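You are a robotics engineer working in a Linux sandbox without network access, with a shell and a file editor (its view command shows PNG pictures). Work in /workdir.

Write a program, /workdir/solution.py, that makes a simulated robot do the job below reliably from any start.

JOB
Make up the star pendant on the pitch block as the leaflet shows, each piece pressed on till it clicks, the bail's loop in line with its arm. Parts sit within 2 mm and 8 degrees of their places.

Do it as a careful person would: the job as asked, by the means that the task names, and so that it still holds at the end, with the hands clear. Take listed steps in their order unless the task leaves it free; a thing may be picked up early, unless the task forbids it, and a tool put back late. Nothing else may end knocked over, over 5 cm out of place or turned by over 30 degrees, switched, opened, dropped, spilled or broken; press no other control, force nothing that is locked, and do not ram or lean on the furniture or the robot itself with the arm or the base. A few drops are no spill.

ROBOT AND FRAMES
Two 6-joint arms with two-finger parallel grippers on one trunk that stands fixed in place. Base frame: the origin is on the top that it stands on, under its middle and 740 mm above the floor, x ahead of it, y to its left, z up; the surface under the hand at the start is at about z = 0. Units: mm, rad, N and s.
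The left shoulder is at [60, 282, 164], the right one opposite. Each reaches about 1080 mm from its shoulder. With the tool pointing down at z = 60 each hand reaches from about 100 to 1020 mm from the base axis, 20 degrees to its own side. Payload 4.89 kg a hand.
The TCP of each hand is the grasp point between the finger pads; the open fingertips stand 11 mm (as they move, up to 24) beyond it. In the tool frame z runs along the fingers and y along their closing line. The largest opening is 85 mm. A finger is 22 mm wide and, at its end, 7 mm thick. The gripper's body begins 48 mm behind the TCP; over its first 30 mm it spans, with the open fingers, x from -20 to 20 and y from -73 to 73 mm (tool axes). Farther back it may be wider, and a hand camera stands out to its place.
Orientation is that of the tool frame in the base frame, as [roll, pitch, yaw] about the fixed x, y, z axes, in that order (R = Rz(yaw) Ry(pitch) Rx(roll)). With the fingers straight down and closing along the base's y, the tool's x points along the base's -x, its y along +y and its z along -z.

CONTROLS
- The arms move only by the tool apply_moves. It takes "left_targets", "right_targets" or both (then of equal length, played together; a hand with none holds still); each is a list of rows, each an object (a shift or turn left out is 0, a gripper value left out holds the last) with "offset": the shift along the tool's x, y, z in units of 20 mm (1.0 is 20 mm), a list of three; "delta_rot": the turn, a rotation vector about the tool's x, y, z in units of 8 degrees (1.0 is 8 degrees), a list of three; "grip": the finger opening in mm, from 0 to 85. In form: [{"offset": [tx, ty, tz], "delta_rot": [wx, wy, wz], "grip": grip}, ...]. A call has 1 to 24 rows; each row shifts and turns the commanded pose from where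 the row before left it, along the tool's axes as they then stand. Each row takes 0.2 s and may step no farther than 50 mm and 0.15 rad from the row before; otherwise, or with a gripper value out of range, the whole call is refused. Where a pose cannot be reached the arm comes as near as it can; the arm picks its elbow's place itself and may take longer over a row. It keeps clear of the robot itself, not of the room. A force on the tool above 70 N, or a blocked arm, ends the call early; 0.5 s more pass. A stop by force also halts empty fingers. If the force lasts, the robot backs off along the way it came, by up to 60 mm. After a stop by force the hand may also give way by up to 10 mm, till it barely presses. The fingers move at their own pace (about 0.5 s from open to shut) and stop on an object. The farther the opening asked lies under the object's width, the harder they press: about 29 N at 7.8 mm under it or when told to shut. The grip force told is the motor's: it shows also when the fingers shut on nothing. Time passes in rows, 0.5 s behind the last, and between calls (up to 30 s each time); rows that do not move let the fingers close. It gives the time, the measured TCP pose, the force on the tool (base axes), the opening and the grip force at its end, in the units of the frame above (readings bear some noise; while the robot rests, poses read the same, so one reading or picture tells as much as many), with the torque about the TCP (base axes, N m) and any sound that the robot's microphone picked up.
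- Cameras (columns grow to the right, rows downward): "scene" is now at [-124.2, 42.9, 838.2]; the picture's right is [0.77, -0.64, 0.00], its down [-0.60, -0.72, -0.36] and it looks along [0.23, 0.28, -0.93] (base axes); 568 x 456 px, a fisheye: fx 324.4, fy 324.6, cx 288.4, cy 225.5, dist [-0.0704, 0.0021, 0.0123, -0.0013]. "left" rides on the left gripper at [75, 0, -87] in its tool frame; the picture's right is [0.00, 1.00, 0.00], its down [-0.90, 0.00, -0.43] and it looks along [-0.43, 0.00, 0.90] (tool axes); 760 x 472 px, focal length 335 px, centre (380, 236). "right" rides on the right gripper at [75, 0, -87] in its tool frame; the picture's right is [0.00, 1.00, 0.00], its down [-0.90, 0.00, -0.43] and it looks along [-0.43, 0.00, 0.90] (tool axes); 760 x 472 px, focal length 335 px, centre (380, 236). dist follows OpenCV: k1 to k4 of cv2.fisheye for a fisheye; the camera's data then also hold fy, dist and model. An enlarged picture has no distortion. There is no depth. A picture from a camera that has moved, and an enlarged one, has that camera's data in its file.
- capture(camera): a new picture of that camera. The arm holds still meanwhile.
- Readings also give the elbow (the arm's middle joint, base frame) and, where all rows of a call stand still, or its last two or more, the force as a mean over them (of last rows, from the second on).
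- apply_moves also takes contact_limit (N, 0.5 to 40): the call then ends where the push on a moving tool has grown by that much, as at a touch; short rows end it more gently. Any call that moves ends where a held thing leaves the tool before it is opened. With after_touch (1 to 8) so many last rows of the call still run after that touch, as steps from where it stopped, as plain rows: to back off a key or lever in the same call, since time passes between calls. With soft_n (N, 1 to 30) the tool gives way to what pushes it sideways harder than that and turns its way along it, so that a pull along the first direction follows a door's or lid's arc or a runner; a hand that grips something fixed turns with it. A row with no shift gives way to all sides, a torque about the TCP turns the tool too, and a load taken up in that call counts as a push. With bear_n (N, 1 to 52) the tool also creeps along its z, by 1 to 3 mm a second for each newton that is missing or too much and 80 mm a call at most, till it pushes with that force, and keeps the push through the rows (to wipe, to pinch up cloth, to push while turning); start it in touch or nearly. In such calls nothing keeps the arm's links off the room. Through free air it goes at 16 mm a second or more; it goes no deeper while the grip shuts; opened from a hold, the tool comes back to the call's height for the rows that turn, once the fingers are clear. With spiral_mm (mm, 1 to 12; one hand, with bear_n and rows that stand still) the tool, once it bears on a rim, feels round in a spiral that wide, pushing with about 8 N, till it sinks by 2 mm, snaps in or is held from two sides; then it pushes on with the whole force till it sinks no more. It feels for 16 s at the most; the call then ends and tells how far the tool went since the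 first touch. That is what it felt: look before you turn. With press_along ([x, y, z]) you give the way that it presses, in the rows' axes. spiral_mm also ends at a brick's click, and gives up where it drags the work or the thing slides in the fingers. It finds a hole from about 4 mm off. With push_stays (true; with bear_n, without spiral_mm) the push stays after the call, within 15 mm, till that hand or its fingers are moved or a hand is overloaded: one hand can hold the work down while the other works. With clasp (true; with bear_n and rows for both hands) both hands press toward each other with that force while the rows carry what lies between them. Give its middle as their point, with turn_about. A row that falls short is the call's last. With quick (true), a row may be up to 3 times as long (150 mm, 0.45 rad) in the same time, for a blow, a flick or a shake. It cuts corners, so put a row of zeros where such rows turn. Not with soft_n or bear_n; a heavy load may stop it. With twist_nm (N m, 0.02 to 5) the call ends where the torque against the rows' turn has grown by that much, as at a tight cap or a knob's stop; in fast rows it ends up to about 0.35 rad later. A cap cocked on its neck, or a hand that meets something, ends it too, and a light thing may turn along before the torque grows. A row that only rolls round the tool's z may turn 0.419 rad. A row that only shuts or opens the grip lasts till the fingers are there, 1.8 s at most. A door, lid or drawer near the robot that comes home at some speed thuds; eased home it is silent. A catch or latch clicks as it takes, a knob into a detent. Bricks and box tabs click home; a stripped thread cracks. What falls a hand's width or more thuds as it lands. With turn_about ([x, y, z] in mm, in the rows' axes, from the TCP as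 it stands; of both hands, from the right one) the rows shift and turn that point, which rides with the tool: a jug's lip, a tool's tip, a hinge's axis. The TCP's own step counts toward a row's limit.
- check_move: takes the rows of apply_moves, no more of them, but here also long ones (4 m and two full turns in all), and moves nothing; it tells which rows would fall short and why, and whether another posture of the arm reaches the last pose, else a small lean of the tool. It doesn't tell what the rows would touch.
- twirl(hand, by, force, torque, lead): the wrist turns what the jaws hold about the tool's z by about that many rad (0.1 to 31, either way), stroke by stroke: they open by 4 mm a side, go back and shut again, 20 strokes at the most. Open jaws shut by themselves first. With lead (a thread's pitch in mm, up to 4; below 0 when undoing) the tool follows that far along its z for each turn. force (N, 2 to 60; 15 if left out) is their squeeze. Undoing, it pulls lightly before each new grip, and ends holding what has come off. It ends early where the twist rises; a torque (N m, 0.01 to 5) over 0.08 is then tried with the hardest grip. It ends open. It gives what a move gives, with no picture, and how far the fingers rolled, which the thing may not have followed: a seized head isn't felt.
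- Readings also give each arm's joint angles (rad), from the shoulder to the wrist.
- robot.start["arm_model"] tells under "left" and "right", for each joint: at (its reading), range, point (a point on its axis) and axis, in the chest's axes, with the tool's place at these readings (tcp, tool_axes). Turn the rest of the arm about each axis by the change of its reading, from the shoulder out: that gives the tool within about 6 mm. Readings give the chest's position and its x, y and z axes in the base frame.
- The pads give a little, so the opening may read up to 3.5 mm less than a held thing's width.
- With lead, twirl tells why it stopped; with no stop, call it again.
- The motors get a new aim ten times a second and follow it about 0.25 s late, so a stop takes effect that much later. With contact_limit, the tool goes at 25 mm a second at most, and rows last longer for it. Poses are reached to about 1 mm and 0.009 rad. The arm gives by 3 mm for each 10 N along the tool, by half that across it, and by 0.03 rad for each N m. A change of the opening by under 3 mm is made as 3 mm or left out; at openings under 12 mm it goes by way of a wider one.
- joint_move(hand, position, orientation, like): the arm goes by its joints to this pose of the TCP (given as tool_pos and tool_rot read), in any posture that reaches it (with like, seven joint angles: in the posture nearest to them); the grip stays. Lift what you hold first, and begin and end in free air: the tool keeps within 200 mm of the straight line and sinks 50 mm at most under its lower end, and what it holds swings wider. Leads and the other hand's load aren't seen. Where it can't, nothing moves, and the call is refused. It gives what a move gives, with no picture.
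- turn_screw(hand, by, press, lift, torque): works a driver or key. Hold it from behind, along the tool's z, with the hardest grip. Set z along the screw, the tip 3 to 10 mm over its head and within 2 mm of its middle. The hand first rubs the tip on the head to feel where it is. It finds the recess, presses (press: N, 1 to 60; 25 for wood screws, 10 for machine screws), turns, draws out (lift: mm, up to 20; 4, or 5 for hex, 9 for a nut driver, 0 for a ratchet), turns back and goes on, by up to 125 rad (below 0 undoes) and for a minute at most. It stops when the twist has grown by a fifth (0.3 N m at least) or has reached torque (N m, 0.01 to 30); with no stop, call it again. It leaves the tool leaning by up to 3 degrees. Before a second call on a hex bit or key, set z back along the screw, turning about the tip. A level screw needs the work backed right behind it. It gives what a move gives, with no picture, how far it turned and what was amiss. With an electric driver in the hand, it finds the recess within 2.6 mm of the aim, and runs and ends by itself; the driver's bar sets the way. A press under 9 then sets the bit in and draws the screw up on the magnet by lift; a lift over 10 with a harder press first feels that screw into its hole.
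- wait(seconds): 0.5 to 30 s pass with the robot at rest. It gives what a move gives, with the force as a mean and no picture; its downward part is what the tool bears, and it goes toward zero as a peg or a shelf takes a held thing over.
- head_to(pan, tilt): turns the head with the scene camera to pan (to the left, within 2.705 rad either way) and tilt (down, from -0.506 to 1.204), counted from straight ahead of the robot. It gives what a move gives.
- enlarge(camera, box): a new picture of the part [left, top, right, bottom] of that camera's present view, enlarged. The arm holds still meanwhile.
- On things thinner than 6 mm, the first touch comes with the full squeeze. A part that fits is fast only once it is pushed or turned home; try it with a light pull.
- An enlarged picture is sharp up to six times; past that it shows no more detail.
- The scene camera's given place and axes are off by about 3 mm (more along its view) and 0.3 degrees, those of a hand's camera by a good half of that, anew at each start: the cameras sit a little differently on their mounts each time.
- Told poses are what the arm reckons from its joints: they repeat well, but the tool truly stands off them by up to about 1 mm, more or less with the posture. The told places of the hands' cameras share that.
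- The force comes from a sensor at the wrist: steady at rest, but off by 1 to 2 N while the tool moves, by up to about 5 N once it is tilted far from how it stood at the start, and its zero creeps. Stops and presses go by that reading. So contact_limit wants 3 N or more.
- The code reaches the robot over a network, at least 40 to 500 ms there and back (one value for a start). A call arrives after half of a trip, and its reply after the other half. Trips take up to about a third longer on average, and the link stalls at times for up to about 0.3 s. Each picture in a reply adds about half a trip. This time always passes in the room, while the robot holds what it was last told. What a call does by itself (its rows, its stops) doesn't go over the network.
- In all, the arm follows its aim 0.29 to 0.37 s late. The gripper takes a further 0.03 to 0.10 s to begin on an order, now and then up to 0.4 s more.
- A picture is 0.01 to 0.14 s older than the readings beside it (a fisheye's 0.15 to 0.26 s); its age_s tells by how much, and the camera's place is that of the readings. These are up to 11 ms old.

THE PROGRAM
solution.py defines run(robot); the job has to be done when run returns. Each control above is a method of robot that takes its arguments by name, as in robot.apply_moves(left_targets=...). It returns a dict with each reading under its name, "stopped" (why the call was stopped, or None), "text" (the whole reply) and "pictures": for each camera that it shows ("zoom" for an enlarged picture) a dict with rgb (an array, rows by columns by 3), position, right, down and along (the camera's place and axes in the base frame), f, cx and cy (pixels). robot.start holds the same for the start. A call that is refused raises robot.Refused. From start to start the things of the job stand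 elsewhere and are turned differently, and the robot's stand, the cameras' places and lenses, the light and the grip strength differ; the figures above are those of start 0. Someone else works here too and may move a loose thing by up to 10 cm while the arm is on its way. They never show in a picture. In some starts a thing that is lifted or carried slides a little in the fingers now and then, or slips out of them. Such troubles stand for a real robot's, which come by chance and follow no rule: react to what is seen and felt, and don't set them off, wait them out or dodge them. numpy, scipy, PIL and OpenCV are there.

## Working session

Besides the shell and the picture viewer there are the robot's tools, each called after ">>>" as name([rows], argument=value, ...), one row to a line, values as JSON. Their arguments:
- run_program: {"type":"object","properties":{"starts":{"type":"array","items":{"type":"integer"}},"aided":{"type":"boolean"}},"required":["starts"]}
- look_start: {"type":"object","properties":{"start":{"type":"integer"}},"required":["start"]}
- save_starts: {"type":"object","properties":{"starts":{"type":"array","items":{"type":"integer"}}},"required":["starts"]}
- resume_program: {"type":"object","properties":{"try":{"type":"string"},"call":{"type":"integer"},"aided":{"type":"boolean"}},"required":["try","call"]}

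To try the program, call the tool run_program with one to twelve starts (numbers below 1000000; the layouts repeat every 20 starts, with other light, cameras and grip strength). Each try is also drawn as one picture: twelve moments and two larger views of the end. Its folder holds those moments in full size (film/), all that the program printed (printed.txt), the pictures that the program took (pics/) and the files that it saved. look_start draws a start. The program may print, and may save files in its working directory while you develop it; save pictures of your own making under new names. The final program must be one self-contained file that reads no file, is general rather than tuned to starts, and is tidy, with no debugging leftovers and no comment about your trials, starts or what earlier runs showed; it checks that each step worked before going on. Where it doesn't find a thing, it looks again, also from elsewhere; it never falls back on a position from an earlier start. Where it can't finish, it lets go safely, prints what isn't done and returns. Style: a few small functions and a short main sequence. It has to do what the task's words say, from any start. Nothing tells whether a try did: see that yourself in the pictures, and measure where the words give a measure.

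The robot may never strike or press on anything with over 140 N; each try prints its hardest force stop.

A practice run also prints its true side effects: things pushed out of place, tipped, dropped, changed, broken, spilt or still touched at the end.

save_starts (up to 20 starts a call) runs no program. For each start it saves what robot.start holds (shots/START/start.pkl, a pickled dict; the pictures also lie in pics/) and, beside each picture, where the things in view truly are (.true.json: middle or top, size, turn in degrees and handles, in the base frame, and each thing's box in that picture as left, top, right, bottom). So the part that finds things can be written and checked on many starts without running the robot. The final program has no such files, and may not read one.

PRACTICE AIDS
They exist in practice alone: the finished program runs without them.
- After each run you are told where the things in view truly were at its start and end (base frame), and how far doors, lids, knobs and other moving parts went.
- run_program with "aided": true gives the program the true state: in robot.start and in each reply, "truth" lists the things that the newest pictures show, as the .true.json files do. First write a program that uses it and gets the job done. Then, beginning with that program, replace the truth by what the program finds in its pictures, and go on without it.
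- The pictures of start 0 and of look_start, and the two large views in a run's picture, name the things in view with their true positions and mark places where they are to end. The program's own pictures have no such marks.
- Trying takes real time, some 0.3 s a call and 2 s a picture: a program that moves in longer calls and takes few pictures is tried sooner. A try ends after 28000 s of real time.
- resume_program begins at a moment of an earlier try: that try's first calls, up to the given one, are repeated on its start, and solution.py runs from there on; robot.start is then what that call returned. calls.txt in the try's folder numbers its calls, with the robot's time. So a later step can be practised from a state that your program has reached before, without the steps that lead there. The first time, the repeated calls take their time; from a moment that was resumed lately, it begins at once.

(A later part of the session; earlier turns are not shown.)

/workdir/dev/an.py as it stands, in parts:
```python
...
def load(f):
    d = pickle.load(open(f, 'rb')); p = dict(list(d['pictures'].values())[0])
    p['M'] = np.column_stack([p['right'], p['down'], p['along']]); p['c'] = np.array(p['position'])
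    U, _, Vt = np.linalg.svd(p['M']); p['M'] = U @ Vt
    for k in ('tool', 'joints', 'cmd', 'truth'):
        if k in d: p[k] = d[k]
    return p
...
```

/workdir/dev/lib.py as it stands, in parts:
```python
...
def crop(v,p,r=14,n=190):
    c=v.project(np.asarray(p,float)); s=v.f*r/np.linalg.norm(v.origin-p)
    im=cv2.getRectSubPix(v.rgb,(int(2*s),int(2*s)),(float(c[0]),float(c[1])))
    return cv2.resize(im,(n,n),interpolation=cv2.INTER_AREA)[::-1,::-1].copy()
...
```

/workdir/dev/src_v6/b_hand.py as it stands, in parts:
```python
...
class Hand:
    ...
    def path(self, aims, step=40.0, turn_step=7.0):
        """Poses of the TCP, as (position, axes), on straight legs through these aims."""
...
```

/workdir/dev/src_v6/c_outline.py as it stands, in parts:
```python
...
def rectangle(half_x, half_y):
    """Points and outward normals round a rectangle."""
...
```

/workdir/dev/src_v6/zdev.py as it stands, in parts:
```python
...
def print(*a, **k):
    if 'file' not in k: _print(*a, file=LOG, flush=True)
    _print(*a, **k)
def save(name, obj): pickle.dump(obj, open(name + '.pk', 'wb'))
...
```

```bash
cd /workdir/dev; cat > ends.py <<'EOF'
import sys, glob, os
from PIL import Image, ImageDraw
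runs = sorted(glob.glob(f'/workdir/runs/{sys.argv[1]}_*'))
W = 400
sheet = Image.new('RGB', (W * 4, W * 3))
for i, r in enumerate(runs):
    ps = sorted(glob.glob(r + '/pics/*_zoom.png'), key=lambda p: int(os.path.basename(p).split('_')[0]))
    im = Image.open(ps[-2]).convert('RGB'); w, h = im.size
    im = im.crop((w // 2 - h // 2, 0, w // 2 + h // 2, h)).resize((W, W), Image.LANCZOS)
    ImageDraw.Draw(im).text((4, 4), os.path.basename(r), fill='yellow')
    sheet.paste(im, (i % 4 * W, i // 4 * W))
sheet.save('/workdir/pics/ends.png')
EOF
python ends.py 036; ls ../shots | head -30; ls ../shots/0/pics
```

```text
0
1
10
11
12
13
14
15
16
17
18
19
2
200
203
207
209
211
213
218
219
3
4
5
6
7
8
9
000_left.json
000_left.png
000_left.true.json
000_right.json
000_right.png
000_right.true.json
000_scene.json
000_scene.png
000_scene.true.json
```

View /workdir/pics/ends.png

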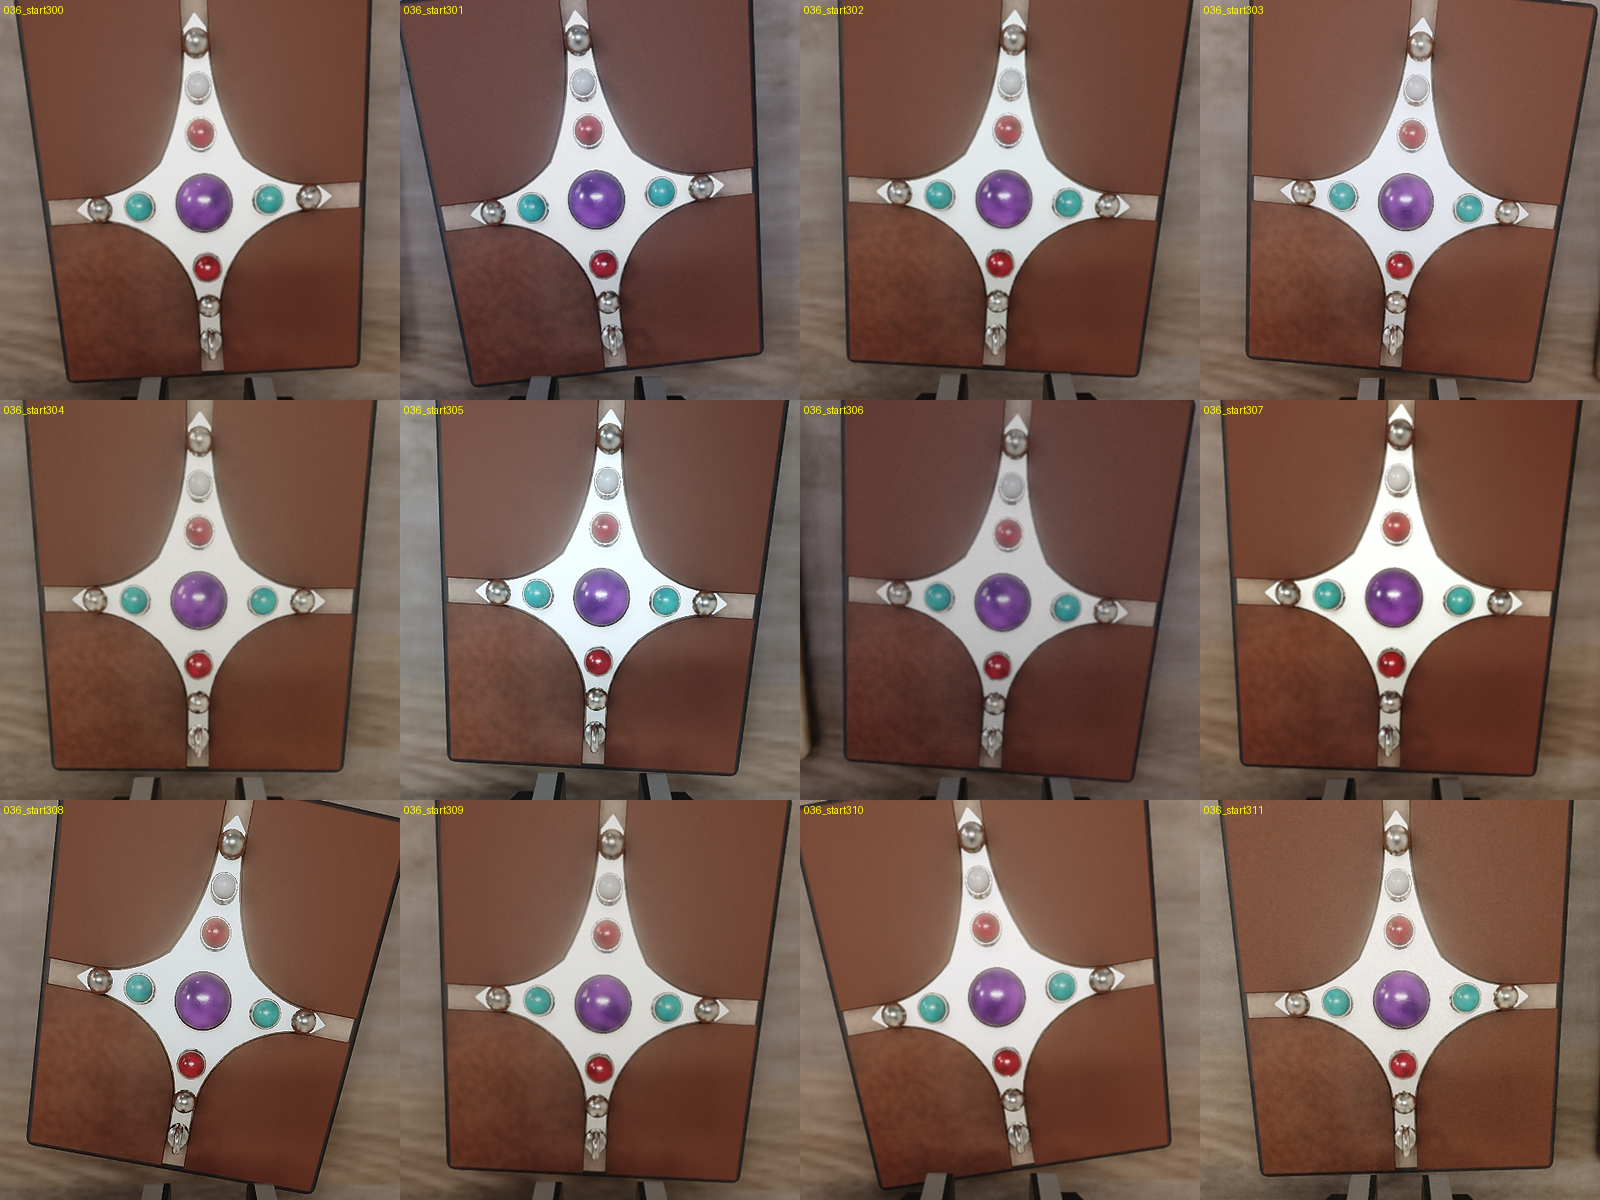

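```bash
cd /workdir/dev; cat ../shots/0/pics/000_scene.true.json | python -c "
import json,sys
d=json.load(sys.stdin)
for t in (d if isinstance(d,list) else d.get('things',d)):
    if 'leaflet' in str(t): print(t)
"; cat ../runs/036_start300/pics/$(ls ../runs/036_start300/pics | sort -n | grep zoom.json | head -1); ls ../runs/036_start300/pics | sort -n | head -8; ls ../pics | head -80
```

```text
{'name': 'leaflet', 'centre': [535.0, 170.0, 133.0], 'size': [420.0, 193.0, 265.0], 'yaw': -89.0, 'tilt': 0, 'foot_top_z': [0.0, 265.0], 'box': [351, 61, 515, 233]}
{"position": [201.1, 100.8, 448.3], "right": [-0.0004, 1.0, 0.0027], "down": [0.9039, -0.0008, 0.4278], "along": [0.4278, 0.0027, -0.9039], "f": 335.4, "cx": 380.0, "cy": 236.0, "age_s": 0.034}000_left.json
000_left.png
000_right.json
000_right.png
000_scene.json
000_scene.png
006_zoom.json
006_zoom.png
a.png
b.png
c.png
ends.png
m0.png
m1.png
w.png
w2.png
```

```bash
cd /workdir/dev; cat > leaf.py <<'EOF'
import json, glob, os, numpy as np, cv2
def rect(png, L):
    c = json.load(open(png[:-4] + '.json')); im = cv2.imread(png)
    a = np.radians(L['yaw']); ex = np.array([np.cos(a), np.sin(a), 0]); ey = np.array([-np.sin(a), np.cos(a), 0])
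    u, v = np.meshgrid(np.linspace(-210, 210, 400), np.linspace(1, 0, 268))
    P = np.r_[L['centre'][:2], 0] + u[..., None] * ex + (-96 * (1 - v))[..., None] * ey + (265 * v)[..., None] * np.array([0, 0, 1])
    q = (P - c['position']) @ np.array([c['right'], c['down'], c['along']]).T
    px = (q[..., :2] / q[..., 2:] * c['f'] + [c['cx'], c['cy']] - 0.5).astype(np.float32)
    return cv2.remap(im, px, None, cv2.INTER_CUBIC)
tiles = []
for lay in range(20):
    L = None
    for j in glob.glob(f'/workdir/shots/{lay}/pics/*.true.json'):
        d = json.load(open(j))
        for t in (d if isinstance(d, list) else d.get('things')):
            if t['name'] == 'leaflet': L = t
    runs = [r for r in sorted(glob.glob('/workdir/runs/0[23]*_start*')) if int(r.split('start')[1]) % 20 == lay and os.path.exists(r + '/pics/006_zoom.png') and r.split('/')[-1][:3] in ('025', '034', '036')]
    t = rect(runs[-1] + '/pics/006_zoom.png', L) if runs and L else np.zeros((268, 400, 3), np.uint8)
    cv2.putText(t, str(lay), (4, 262), 0, 0.7, (0, 255, 255), 2); tiles.append(t)
cv2.imwrite('/workdir/pics/leaf.png', np.vstack([np.hstack(tiles[i:i + 4]) for i in range(0, 20, 4)]))
EOF
python leaf.py
```

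```text
(no output)
```

View /workdir/pics/leaf.png

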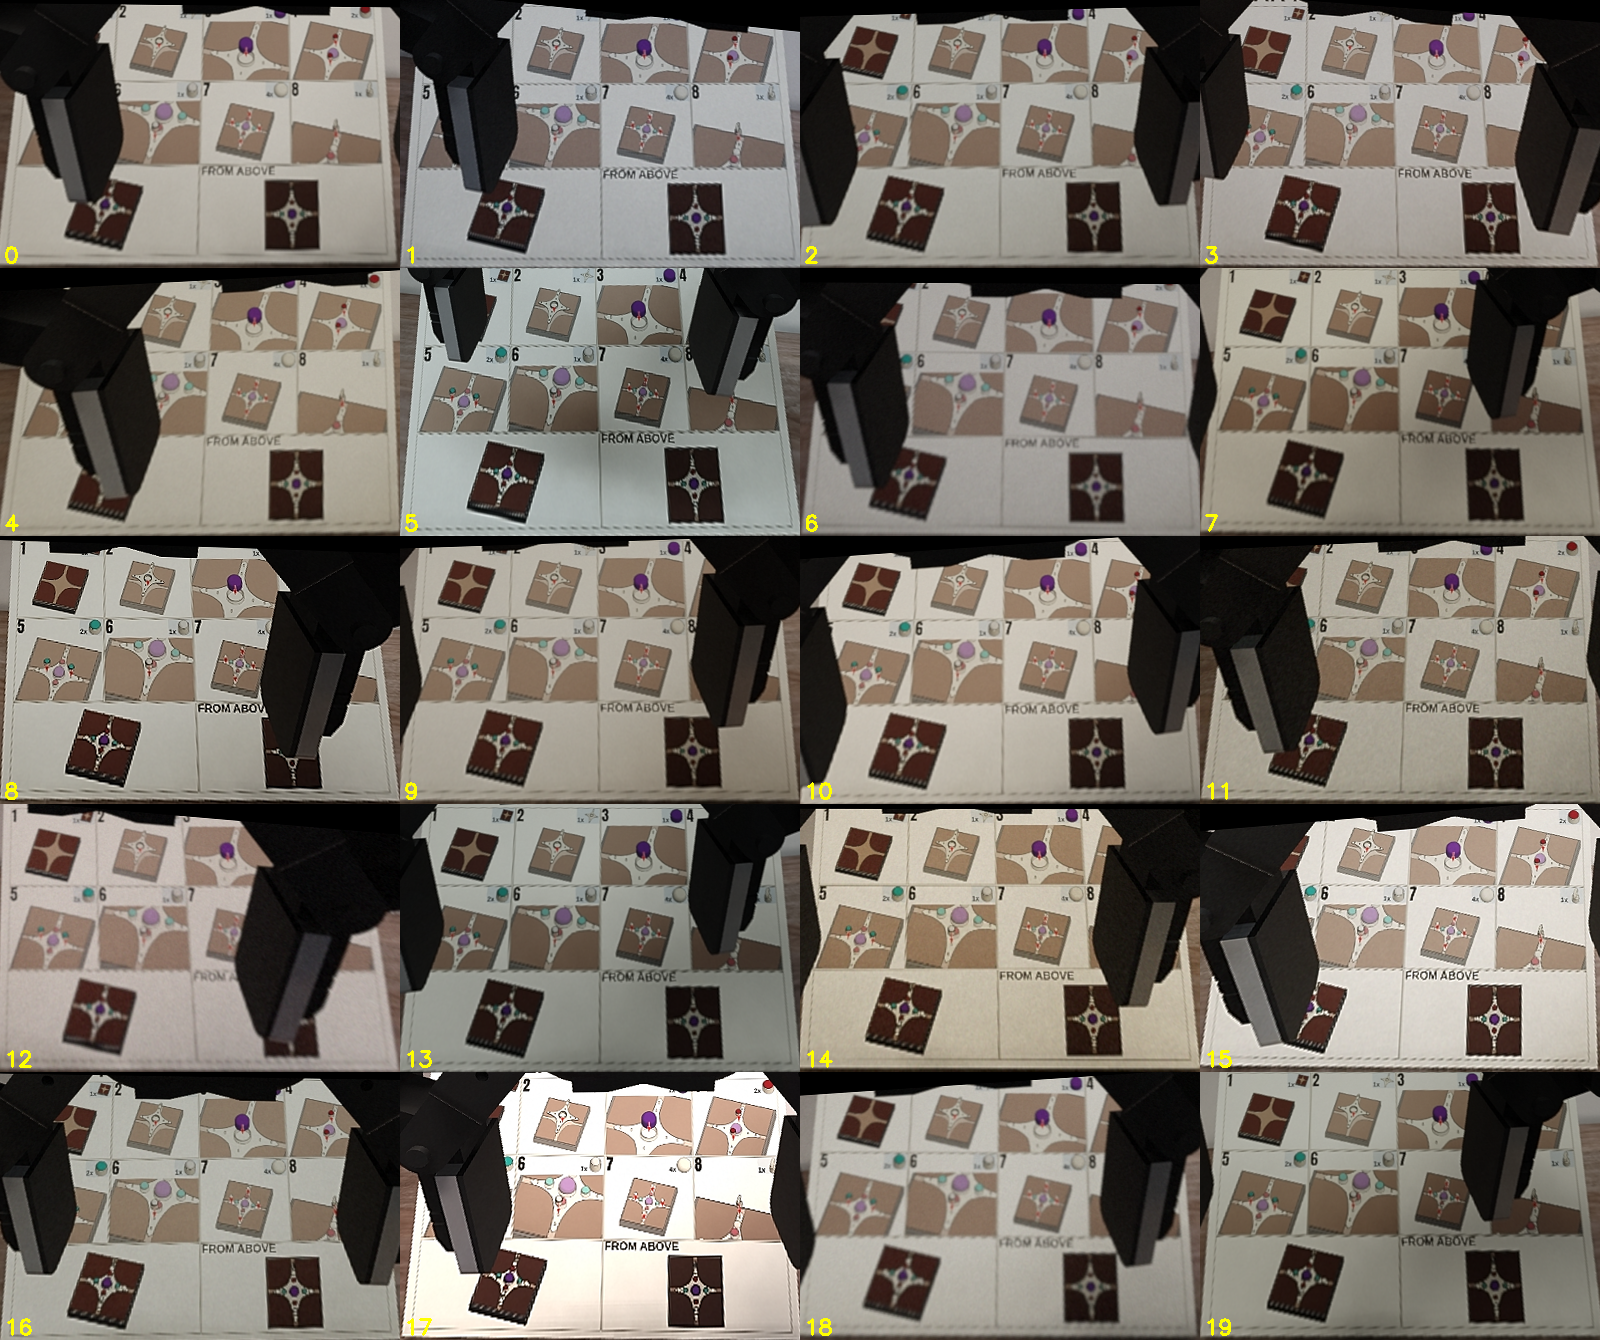

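>>> run_program(starts=[312,313,314,315,316,317,318,319,327,324,329,325])

```text
start 312: the program ran to its end; ended at 1678 s after 991 calls; force stops 0; side effects: none; picture: runs/037_start312/film.png
truly, at the start (base frame, mm): pitch block middle [318.0, 154.0, 12.0], turned -92.0 degrees; big silver star middle [297.0, 355.0, 17.0], turned -111.0 degrees; drilled silver ball middle [392.0, -188.0, 4.0], turned -24.0 degrees; leaflet middle [546.0, 2.0, 133.0], turned -80.0 degrees; plate tray middle [298.0, 354.0, 7.0], turned -111.0 degrees; stone tray middle [311.0, -70.0, 7.0], turned -89.0 degrees
truly, at the end (base frame, mm): pitch block middle [318.0, 154.0, 12.0], turned -92.0 degrees; big silver star middle [319.0, 154.0, 26.0], turned -92.0 degrees; amethyst middle [320.0, 154.0, 32.0], turned 61.0 degrees; garnet setting middle [345.0, 153.0, 30.0], turned -59.0 degrees; garnet setting middle [295.0, 155.0, 30.0], turned -31.0 degrees; turquoise setting middle [321.0, 179.0, 30.0], turned 164.0 degrees; turquoise setting middle [319.0, 129.0, 30.0], turned -113.0 degrees; moonstone setting middle [279.0, 156.0, 30.0], turned 89.0 degrees; drilled silver ball middle [321.0, 195.0, 28.0], turned -75.0 degrees; drilled silver ball middle [318.0, 113.0, 28.0], turned 9.0 degrees; drilled silver ball middle [264.0, 156.0, 28.0], turned 138.0 degrees; drilled silver ball middle [361.0, 152.0, 28.0], turned 34.0 degrees; bail middle [375.0, 151.0, 34.0], turned -93.0 degrees; stone tray middle [310.0, -70.0, 7.0], turned -89.0 degrees; leaflet middle [546.0, 2.0, 133.0], turned -80.0 degrees
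Trying again: the fingers did not get the amethyst
The pendant is made up.

start 313: the program ran to its end; ended at 1365 s after 887 calls; force stops 0; side effects: none; picture: runs/037_start313/film.png
truly, at the start (base frame, mm): pitch block middle [267.0, 124.0, 12.0], turned -99.0 degrees; big silver star middle [271.0, 309.0, 17.0], turned -88.0 degrees; leaflet middle [491.0, 65.0, 133.0], turned -97.0 degrees; plate tray middle [272.0, 309.0, 7.0], turned -88.0 degrees
truly, at the end (base frame, mm): pitch block middle [267.0, 124.0, 12.0], turned -99.0 degrees; big silver star middle [268.0, 124.0, 26.0], turned -99.0 degrees; amethyst middle [269.0, 124.0, 32.0], turned -12.0 degrees; garnet setting middle [245.0, 128.0, 30.0], turned 81.0 degrees; garnet setting middle [294.0, 120.0, 30.0], turned 39.0 degrees; turquoise setting middle [273.0, 149.0, 30.0], turned 115.0 degrees; turquoise setting middle [266.0, 99.0, 30.0], turned -26.0 degrees; moonstone setting middle [229.0, 130.0, 30.0], turned 104.0 degrees; drilled silver ball middle [276.0, 164.0, 28.0], turned 128.0 degrees; drilled silver ball middle [214.0, 132.0, 28.0], turned -14.0 degrees; drilled silver ball middle [263.0, 83.0, 28.0], turned -9.0 degrees; drilled silver ball middle [310.0, 118.0, 28.0], turned -136.0 degrees; bail middle [324.0, 115.0, 34.0], turned -98.0 degrees; stone tray middle [253.0, -75.0, 7.0], turned -90.0 degrees
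The pendant is made up.

start 314: the program ran to its end; ended at 1415 s after 921 calls; force stops 0; side effects: none; picture: runs/037_start314/film.png
truly, at the start (base frame, mm): pitch block middle [313.0, 94.0, 12.0], turned 77.0 degrees; big silver star middle [307.0, 303.0, 17.0], turned -83.0 degrees; amethyst middle [263.0, -165.0, 15.0], turned -90.0 degrees; leaflet middle [532.0, 55.0, 133.0], turned -90.0 degrees; plate tray middle [308.0, 304.0, 7.0], turned -83.0 degrees; stone tray middle [303.0, -125.0, 7.0], turned -90.0 degrees
truly, at the end (base frame, mm): pitch block middle [313.0, 94.0, 12.0], turned 77.0 degrees; big silver star middle [312.0, 94.0, 26.0], turned 77.0 degrees; amethyst middle [311.0, 94.0, 32.0], turned -110.0 degrees; garnet setting middle [336.0, 89.0, 30.0], turned -123.0 degrees; garnet setting middle [287.0, 100.0, 30.0], turned -141.0 degrees; turquoise setting middle [306.0, 70.0, 30.0], turned 145.0 degrees; turquoise setting middle [317.0, 119.0, 30.0], turned 12.0 degrees; moonstone setting middle [351.0, 85.0, 30.0], turned -81.0 degrees; drilled silver ball middle [271.0, 104.0, 28.0], turned -125.0 degrees; drilled silver ball middle [302.0, 54.0, 28.0], turned -100.0 degrees; drilled silver ball middle [320.0, 134.0, 28.0], turned 145.0 degrees; drilled silver ball middle [366.0, 82.0, 28.0], turned 98.0 degrees; bail middle [257.0, 107.0, 34.0], turned 77.0 degrees; stone tray middle [303.0, -125.0, 7.0], turned -90.0 degrees
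Trying again: stopped in row 20 (right hand): the held thing left the tool; the commanded pose is now the measured one
Trying again: stopped in row 20 (left hand): the held thing left the tool; the commanded pose is now the measured one
The pendant is made up.

start 315: the program ran to its end; ended at 1150 s after 804 calls; force stops 0; side effects: none; picture: runs/037_start315/film.png
truly, at the start (base frame, mm): pitch block middle [312.0, 140.0, 12.0], turned -86.0 degrees; big silver star middle [293.0, 342.0, 17.0], turned -101.0 degrees; leaflet middle [545.0, 159.0, 133.0], turned -100.0 degrees; plate tray middle [294.0, 342.0, 7.0], turned -101.0 degrees; stone tray middle [303.0, -75.0, 7.0], turned -90.0 degrees
truly, at the end (base frame, mm): pitch block middle [312.0, 140.0, 12.0], turned -86.0 degrees; big silver star middle [313.0, 140.0, 26.0], turned -86.0 degrees; amethyst middle [314.0, 140.0, 32.0], turned -134.0 degrees; garnet setting middle [339.0, 142.0, 30.0], turned 21.0 degrees; garnet setting middle [289.0, 138.0, 30.0], turned -155.0 degrees; turquoise setting middle [316.0, 115.0, 30.0], turned -117.0 degrees; turquoise setting middle [313.0, 165.0, 30.0], turned 17.0 degrees; moonstone setting middle [274.0, 137.0, 30.0], turned 141.0 degrees; drilled silver ball middle [259.0, 136.0, 28.0], turned -18.0 degrees; drilled silver ball middle [311.0, 181.0, 28.0], turned -21.0 degrees; drilled silver ball middle [355.0, 143.0, 28.0], turned 15.0 degrees; drilled silver ball middle [318.0, 99.0, 28.0], turned -153.0 degrees; bail middle [370.0, 144.0, 34.0], turned -85.0 degrees; stone tray middle [316.0, -81.0, 7.0], turned -79.0 degrees; leaflet middle [545.0, 159.0, 133.0], turned -100.0 degrees
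Trying again: stopped in row 19 (right hand): the held thing left the tool; the commanded pose is now the measured one
Trying again: the ball stuck to a pin of the tray
The pendant is made up.

start 316: the program ran to its end; ended at 1417 s after 912 calls; force stops 0; side effects: none; picture: runs/037_start316/film.png
truly, at the start (base frame, mm): pitch block middle [318.0, 146.0, 12.0], turned -97.0 degrees; big silver star middle [297.0, 337.0, 17.0], turned -89.0 degrees; amethyst middle [180.0, -124.0, 9.0], turned -164.0 degrees; turquoise setting middle [362.0, -86.0, 12.0], turned 167.0 degrees; leaflet middle [527.0, 108.0, 133.0], turned -88.0 degrees; stone tray middle [303.0, -75.0, 7.0], turned -90.0 degrees; plate tray middle [298.0, 337.0, 7.0], turned -89.0 degrees
truly, at the end (base frame, mm): pitch block middle [317.0, 145.0, 12.0], turned -97.0 degrees; big silver star middle [318.0, 145.0, 26.0], turned -96.0 degrees; amethyst middle [319.0, 145.0, 32.0], turned 35.0 degrees; garnet setting middle [344.0, 142.0, 30.0], turned 10.0 degrees; garnet setting middle [294.0, 148.0, 30.0], turned -53.0 degrees; turquoise setting middle [316.0, 120.0, 30.0], turned -116.0 degrees; turquoise setting middle [322.0, 170.0, 30.0], turned -42.0 degrees; moonstone setting middle [278.0, 150.0, 30.0], turned 103.0 degrees; drilled silver ball middle [264.0, 151.0, 28.0], turned 41.0 degrees; drilled silver ball middle [315.0, 104.0, 28.0], turned -51.0 degrees; drilled silver ball middle [360.0, 141.0, 28.0], turned -129.0 degrees; drilled silver ball middle [324.0, 186.0, 28.0], turned -74.0 degrees; bail middle [374.0, 139.0, 34.0], turned -96.0 degrees; stone tray middle [303.0, -75.0, 7.0], turned -90.0 degrees
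The pendant is made up.

start 317: the program ran to its end; ended at 1339 s after 954 calls; force stops 0; side effects: none; picture: runs/037_start317/film.png
truly, at the start (base frame, mm): pitch block middle [319.0, 126.0, 12.0], turned 91.0 degrees; big silver star middle [301.0, 358.0, 17.0], turned -99.0 degrees; leaflet middle [519.0, 139.0, 133.0], turned -91.0 degrees
truly, at the end (base frame, mm): pitch block middle [320.0, 126.0, 12.0], turned 91.0 degrees; big silver star middle [318.0, 126.0, 26.0], turned 91.0 degrees; amethyst middle [317.0, 126.0, 32.0], turned 138.0 degrees; garnet setting middle [292.0, 126.0, 30.0], turned 23.0 degrees; garnet setting middle [342.0, 127.0, 30.0], turned -36.0 degrees; turquoise setting middle [318.0, 101.0, 30.0], turned 111.0 degrees; turquoise setting middle [317.0, 151.0, 30.0], turned -155.0 degrees; moonstone setting middle [358.0, 127.0, 30.0], turned -106.0 degrees; drilled silver ball middle [317.0, 167.0, 28.0], turned -158.0 degrees; drilled silver ball middle [318.0, 85.0, 28.0], turned -20.0 degrees; drilled silver ball middle [373.0, 127.0, 28.0], turned 100.0 degrees; drilled silver ball middle [276.0, 125.0, 28.0], turned 113.0 degrees; bail middle [262.0, 125.0, 34.0], turned 91.0 degrees; stone tray middle [303.0, -75.0, 7.0], turned -90.0 degrees; leaflet middle [519.0, 139.0, 133.0], turned -91.0 degrees
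Trying again: the fingers did not get the amethyst
Trying again: stopped in row 8 (right hand): the held thing left the tool; the commanded pose is now the measured one
The pendant is made up.

start 318: the program ran to its end; ended at 1111 s after 748 calls; force stops 0; side effects: none; picture: runs/037_start318/film.png
truly, at the start (base frame, mm): pitch block middle [305.0, 152.0, 12.0], turned -89.0 degrees; big silver star middle [299.0, 311.0, 17.0], turned -88.0 degrees; amethyst middle [263.0, -115.0, 15.0], turned -90.0 degrees; turquoise setting middle [399.0, -78.0, 6.0], turned 5.0 degrees; leaflet middle [543.0, 65.0, 133.0], turned -98.0 degrees; plate tray middle [300.0, 311.0, 7.0], turned -88.0 degrees; stone tray middle [303.0, -75.0, 7.0], turned -90.0 degrees
truly, at the end (base frame, mm): pitch block middle [305.0, 152.0, 12.0], turned -89.0 degrees; big silver star middle [306.0, 152.0, 26.0], turned -89.0 degrees; amethyst middle [307.0, 152.0, 32.0], turned -128.0 degrees; garnet setting middle [282.0, 152.0, 30.0], turned -50.0 degrees; garnet setting middle [332.0, 153.0, 30.0], turned -125.0 degrees; turquoise setting middle [307.0, 177.0, 30.0], turned -59.0 degrees; turquoise setting middle [307.0, 127.0, 30.0], turned -92.0 degrees; moonstone setting middle [266.0, 152.0, 30.0], turned 140.0 degrees; drilled silver ball middle [307.0, 193.0, 28.0], turned -28.0 degrees; drilled silver ball middle [348.0, 153.0, 28.0], turned -68.0 degrees; drilled silver ball middle [251.0, 152.0, 28.0], turned 92.0 degrees; drilled silver ball middle [308.0, 111.0, 28.0], turned -130.0 degrees; bail middle [363.0, 153.0, 34.0], turned -90.0 degrees; stone tray middle [304.0, -76.0, 7.0], turned -90.0 degrees
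Trying again: stopped in row 10 (right hand): the held thing left the tool; the commanded pose is now the measured one
The pendant is made up.

start 319: the program ran to its end; ended at 1347 s after 927 calls; force stops 0; side effects: none; picture: runs/037_start319/film.png
truly, at the start (base frame, mm): pitch block middle [278.0, 95.0, 12.0], turned -90.0 degrees; big silver star middle [269.0, 275.0, 17.0], turned -82.0 degrees; leaflet middle [488.0, 35.0, 133.0], turned -95.0 degrees; plate tray middle [270.0, 276.0, 7.0], turned -82.0 degrees
truly, at the end (base frame, mm): pitch block middle [278.0, 95.0, 12.0], turned -90.0 degrees; big silver star middle [279.0, 95.0, 26.0], turned -90.0 degrees; amethyst middle [280.0, 95.0, 32.0], turned -63.0 degrees; garnet setting middle [305.0, 95.0, 30.0], turned -40.0 degrees; garnet setting middle [255.0, 95.0, 30.0], turned 139.0 degrees; turquoise setting middle [280.0, 70.0, 30.0], turned -49.0 degrees; turquoise setting middle [280.0, 120.0, 30.0], turned -99.0 degrees; moonstone setting middle [239.0, 95.0, 30.0], turned 136.0 degrees; drilled silver ball middle [224.0, 95.0, 28.0], turned 126.0 degrees; drilled silver ball middle [280.0, 136.0, 28.0], turned 147.0 degrees; drilled silver ball middle [280.0, 54.0, 28.0], turned 116.0 degrees; drilled silver ball middle [321.0, 95.0, 28.0], turned -44.0 degrees; bail middle [335.0, 95.0, 34.0], turned -89.0 degrees; stone tray middle [253.0, -125.0, 7.0], turned -90.0 degrees; leaflet middle [488.0, 35.0, 133.0], turned -95.0 degrees
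Trying again: stopped in row 5 (right hand): the held thing left the tool; the commanded pose is now the measured one
Trying again: the fingers did not get the ball
Trying again: stopped in row 18 (right hand): the held thing left the tool; the commanded pose is now the measured one
Trying again: the ball did not go into its place
The pendant is made up.

start 327: the program ran to its end; ended at 1195 s after 822 calls; force stops 0; side effects: none; picture: runs/037_start327/film.png
truly, at the start (base frame, mm): pitch block middle [269.0, 104.0, 12.0], turned -93.0 degrees; big silver star middle [262.0, 272.0, 17.0], turned -84.0 degrees; amethyst middle [295.0, -167.0, 15.0], turned -159.0 degrees; drilled silver ball middle [376.0, -20.0, 5.0], turned 11.0 degrees; leaflet middle [491.0, 36.0, 133.0], turned -97.0 degrees; plate tray middle [263.0, 273.0, 7.0], turned -84.0 degrees; stone tray middle [253.0, -125.0, 7.0], turned -90.0 degrees
truly, at the end (base frame, mm): pitch block middle [269.0, 104.0, 12.0], turned -92.0 degrees; big silver star middle [271.0, 104.0, 26.0], turned -93.0 degrees; amethyst middle [272.0, 104.0, 32.0], turned 178.0 degrees; garnet setting middle [296.0, 103.0, 30.0], turned -179.0 degrees; garnet setting middle [247.0, 105.0, 30.0], turned -42.0 degrees; turquoise setting middle [273.0, 129.0, 30.0], turned -40.0 degrees; turquoise setting middle [270.0, 79.0, 30.0], turned 135.0 degrees; moonstone setting middle [231.0, 106.0, 30.0], turned 135.0 degrees; drilled silver ball middle [273.0, 145.0, 28.0], turned 137.0 degrees; drilled silver ball middle [312.0, 102.0, 28.0], turned 121.0 degrees; drilled silver ball middle [216.0, 107.0, 28.0], turned -69.0 degrees; drilled silver ball middle [270.0, 63.0, 28.0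], turned -10.0 degrees; bail middle [327.0, 101.0, 34.0], turned -92.0 degrees; stone tray middle [253.0, -125.0, 7.0], turned -90.0 degrees; leaflet middle [491.0, 36.0, 133.0], turned -97.0 degrees
Trying again: the ball did not go into its place
Trying again: the ball did not go into its place
The pendant is made up.

start 324: the program ran to its end; ended at 1212 s after 692 calls; force stops 0; side effects: none; picture: runs/037_start324/film.png
truly, at the start (base frame, mm): pitch block middle [323.0, 144.0, 12.0], turned -91.0 degrees; big silver star middle [293.0, 354.0, 17.0], turned -106.0 degrees; drilled silver ball middle [386.0, -164.0, 4.0], turned -117.0 degrees; leaflet middle [548.0, 199.0, 133.0], turned -96.0 degrees; plate tray middle [294.0, 354.0, 7.0], turned -106.0 degrees; stone tray middle [303.0, -75.0, 7.0], turned -90.0 degrees
truly, at the end (base frame, mm): pitch block middle [323.0, 144.0, 12.0], turned -90.0 degrees; big silver star middle [324.0, 144.0, 26.0], turned -90.0 degrees; amethyst middle [325.0, 144.0, 32.0], turned 70.0 degrees; garnet setting middle [300.0, 144.0, 30.0], turned -168.0 degrees; garnet setting middle [350.0, 143.0, 30.0], turned -43.0 degrees; turquoise setting middle [325.0, 119.0, 30.0], turned -79.0 degrees; turquoise setting middle [325.0, 169.0, 30.0], turned 162.0 degrees; moonstone setting middle [284.0, 144.0, 30.0], turned 155.0 degrees; drilled silver ball middle [366.0, 143.0, 28.0], turned -68.0 degrees; drilled silver ball middle [325.0, 185.0, 28.0], turned -68.0 degrees; drilled silver ball middle [269.0, 144.0, 28.0], turned 65.0 degrees; drilled silver ball middle [325.0, 103.0, 28.0], turned 175.0 degrees; bail middle [380.0, 143.0, 34.0], turned -90.0 degrees; stone tray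 middle [303.0, -75.0, 7.0], turned -90.0 degrees; leaflet middle [548.0, 199.0, 133.0], turned -96.0 degrees
The pendant is made up.

start 329: the program ran to its end; ended at 1207 s after 781 calls; force stops 0; side effects: none; picture: runs/037_start329/film.png
truly, at the start (base frame, mm): pitch block middle [303.0, 151.0, 12.0], turned -93.0 degrees; big silver star middle [298.0, 344.0, 17.0], turned -113.0 degrees; amethyst middle [267.0, -132.0, 15.0], turned 11.0 degrees; leaflet middle [534.0, 56.0, 133.0], turned -94.0 degrees; plate tray middle [298.0, 344.0, 7.0], turned -113.0 degrees; stone tray middle [303.0, -75.0, 7.0], turned -90.0 degrees
truly, at the end (base frame, mm): pitch block middle [303.0, 151.0, 12.0], turned -93.0 degrees; big silver star middle [304.0, 151.0, 26.0], turned -93.0 degrees; amethyst middle [305.0, 151.0, 32.0], turned -18.0 degrees; garnet setting middle [330.0, 150.0, 30.0], turned -161.0 degrees; garnet setting middle [280.0, 152.0, 30.0], turned -138.0 degrees; turquoise setting middle [306.0, 176.0, 30.0], turned -72.0 degrees; turquoise setting middle [304.0, 126.0, 30.0], turned 85.0 degrees; moonstone setting middle [264.0, 153.0, 30.0], turned 107.0 degrees; drilled silver ball middle [303.0, 110.0, 28.0], turned -25.0 degrees; drilled silver ball middle [249.0, 153.0, 28.0], turned 64.0 degrees; drilled silver ball middle [307.0, 192.0, 28.0], turned 64.0 degrees; drilled silver ball middle [346.0, 149.0, 28.0], turned -127.0 degrees; bail middle [361.0, 148.0, 34.0], turned -93.0 degrees; stone tray middle [304.0, -75.0, 7.0], turned -90.0 degrees
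The pendant is made up.

start 325: the program ran to its end; ended at 1215 s after 728 calls; force stops 0; side effects: none; picture: runs/037_start325/film.png
truly, at the start (base frame, mm): pitch block middle [199.0, 135.0, 12.0], turned -93.0 degrees; big silver star middle [208.0, 320.0, 17.0], turned -89.0 degrees; leaflet middle [433.0, 84.0, 133.0], turned -83.0 degrees; stone tray middle [203.0, -75.0, 7.0], turned -90.0 degrees
truly, at the end (base frame, mm): pitch block middle [199.0, 135.0, 12.0], turned -93.0 degrees; big silver star middle [200.0, 135.0, 26.0], turned -92.0 degrees; amethyst middle [201.0, 135.0, 32.0], turned -119.0 degrees; garnet setting middle [226.0, 134.0, 30.0], turned -156.0 degrees; garnet setting middle [176.0, 136.0, 30.0], turned 97.0 degrees; turquoise setting middle [200.0, 110.0, 30.0], turned -87.0 degrees; turquoise setting middle [202.0, 160.0, 30.0], turned 129.0 degrees; moonstone setting middle [160.0, 137.0, 30.0], turned 129.0 degrees; drilled silver ball middle [200.0, 94.0, 28.0], turned 107.0 degrees; drilled silver ball middle [242.0, 134.0, 28.0], turned 97.0 degrees; drilled silver ball middle [203.0, 176.0, 28.0], turned 173.0 degrees; drilled silver ball middle [145.0, 138.0, 28.0], turned -162.0 degrees; bail middle [257.0, 133.0, 34.0], turned -93.0 degrees; stone tray middle [203.0, -75.0, 7.0], turned -90.0 degrees
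The pendant is made up.
```

```bash
cd /workdir/dev; python ends.py 037; cat > dist.py <<'EOF'
import pickle, glob, numpy as np, cv2
img = np.full((4 * 330, 5 * 330, 3), 255, np.uint8)
col = dict(am=(200, 0, 160), ga=(0, 0, 220), tu=(180, 180, 0), mo=(180, 180, 180), dr=(60, 60, 60), ba=(0, 140, 255))
for lay in range(20):
    runs = [r for r in sorted(glob.glob('/workdir/runs/0[123]*_start*')) if int(r.split('start')[1]) % 20 == lay and glob.glob(r + '/t0*.pk')]
    best = []
    for r in runs:
        T = pickle.load(open(sorted(glob.glob(r + '/t0*.pk'))[0], 'rb'))
        if any(t['name'] == 'stone tray' for t in T) and any(t['name'] == 'amethyst' and t['centre'][2] < 25 for t in T) and len(T) > len(best): best = T
    if not best: print('none', lay); continue
    tray = next(t for t in best if t['name'] == 'stone tray'); o = np.array([lay % 5 * 330 + 165, lay // 5 * 330 + 165])
    a = np.radians(tray['yaw']); R = np.array([[np.cos(a), -np.sin(a)], [np.sin(a), np.cos(a)]])
    cv2.rectangle(img, tuple(o - [89, 69]), tuple(o + [89, 69]), (0, 0, 0), 1); n = 0
    for t in best:
        if t['size'][0] < 30:
            p = (np.array(t['centre'][:2]) - tray['centre'][:2]) @ R * [1, -1] + o; n += 1
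            cv2.circle(img, tuple(p.astype(int)), 10 if t['name'] == 'amethyst' else 5, col[t['name'][:2]], -1 if t['tilt'] < 20 else 2)
    cv2.putText(img, f'{lay} n={n}', tuple(o - [160, 145]), 0, 0.6, (0, 0, 0), 1)
cv2.imwrite('/workdir/pics/dist.png', img)
EOF
python dist.py
```

```text
(no output)
```

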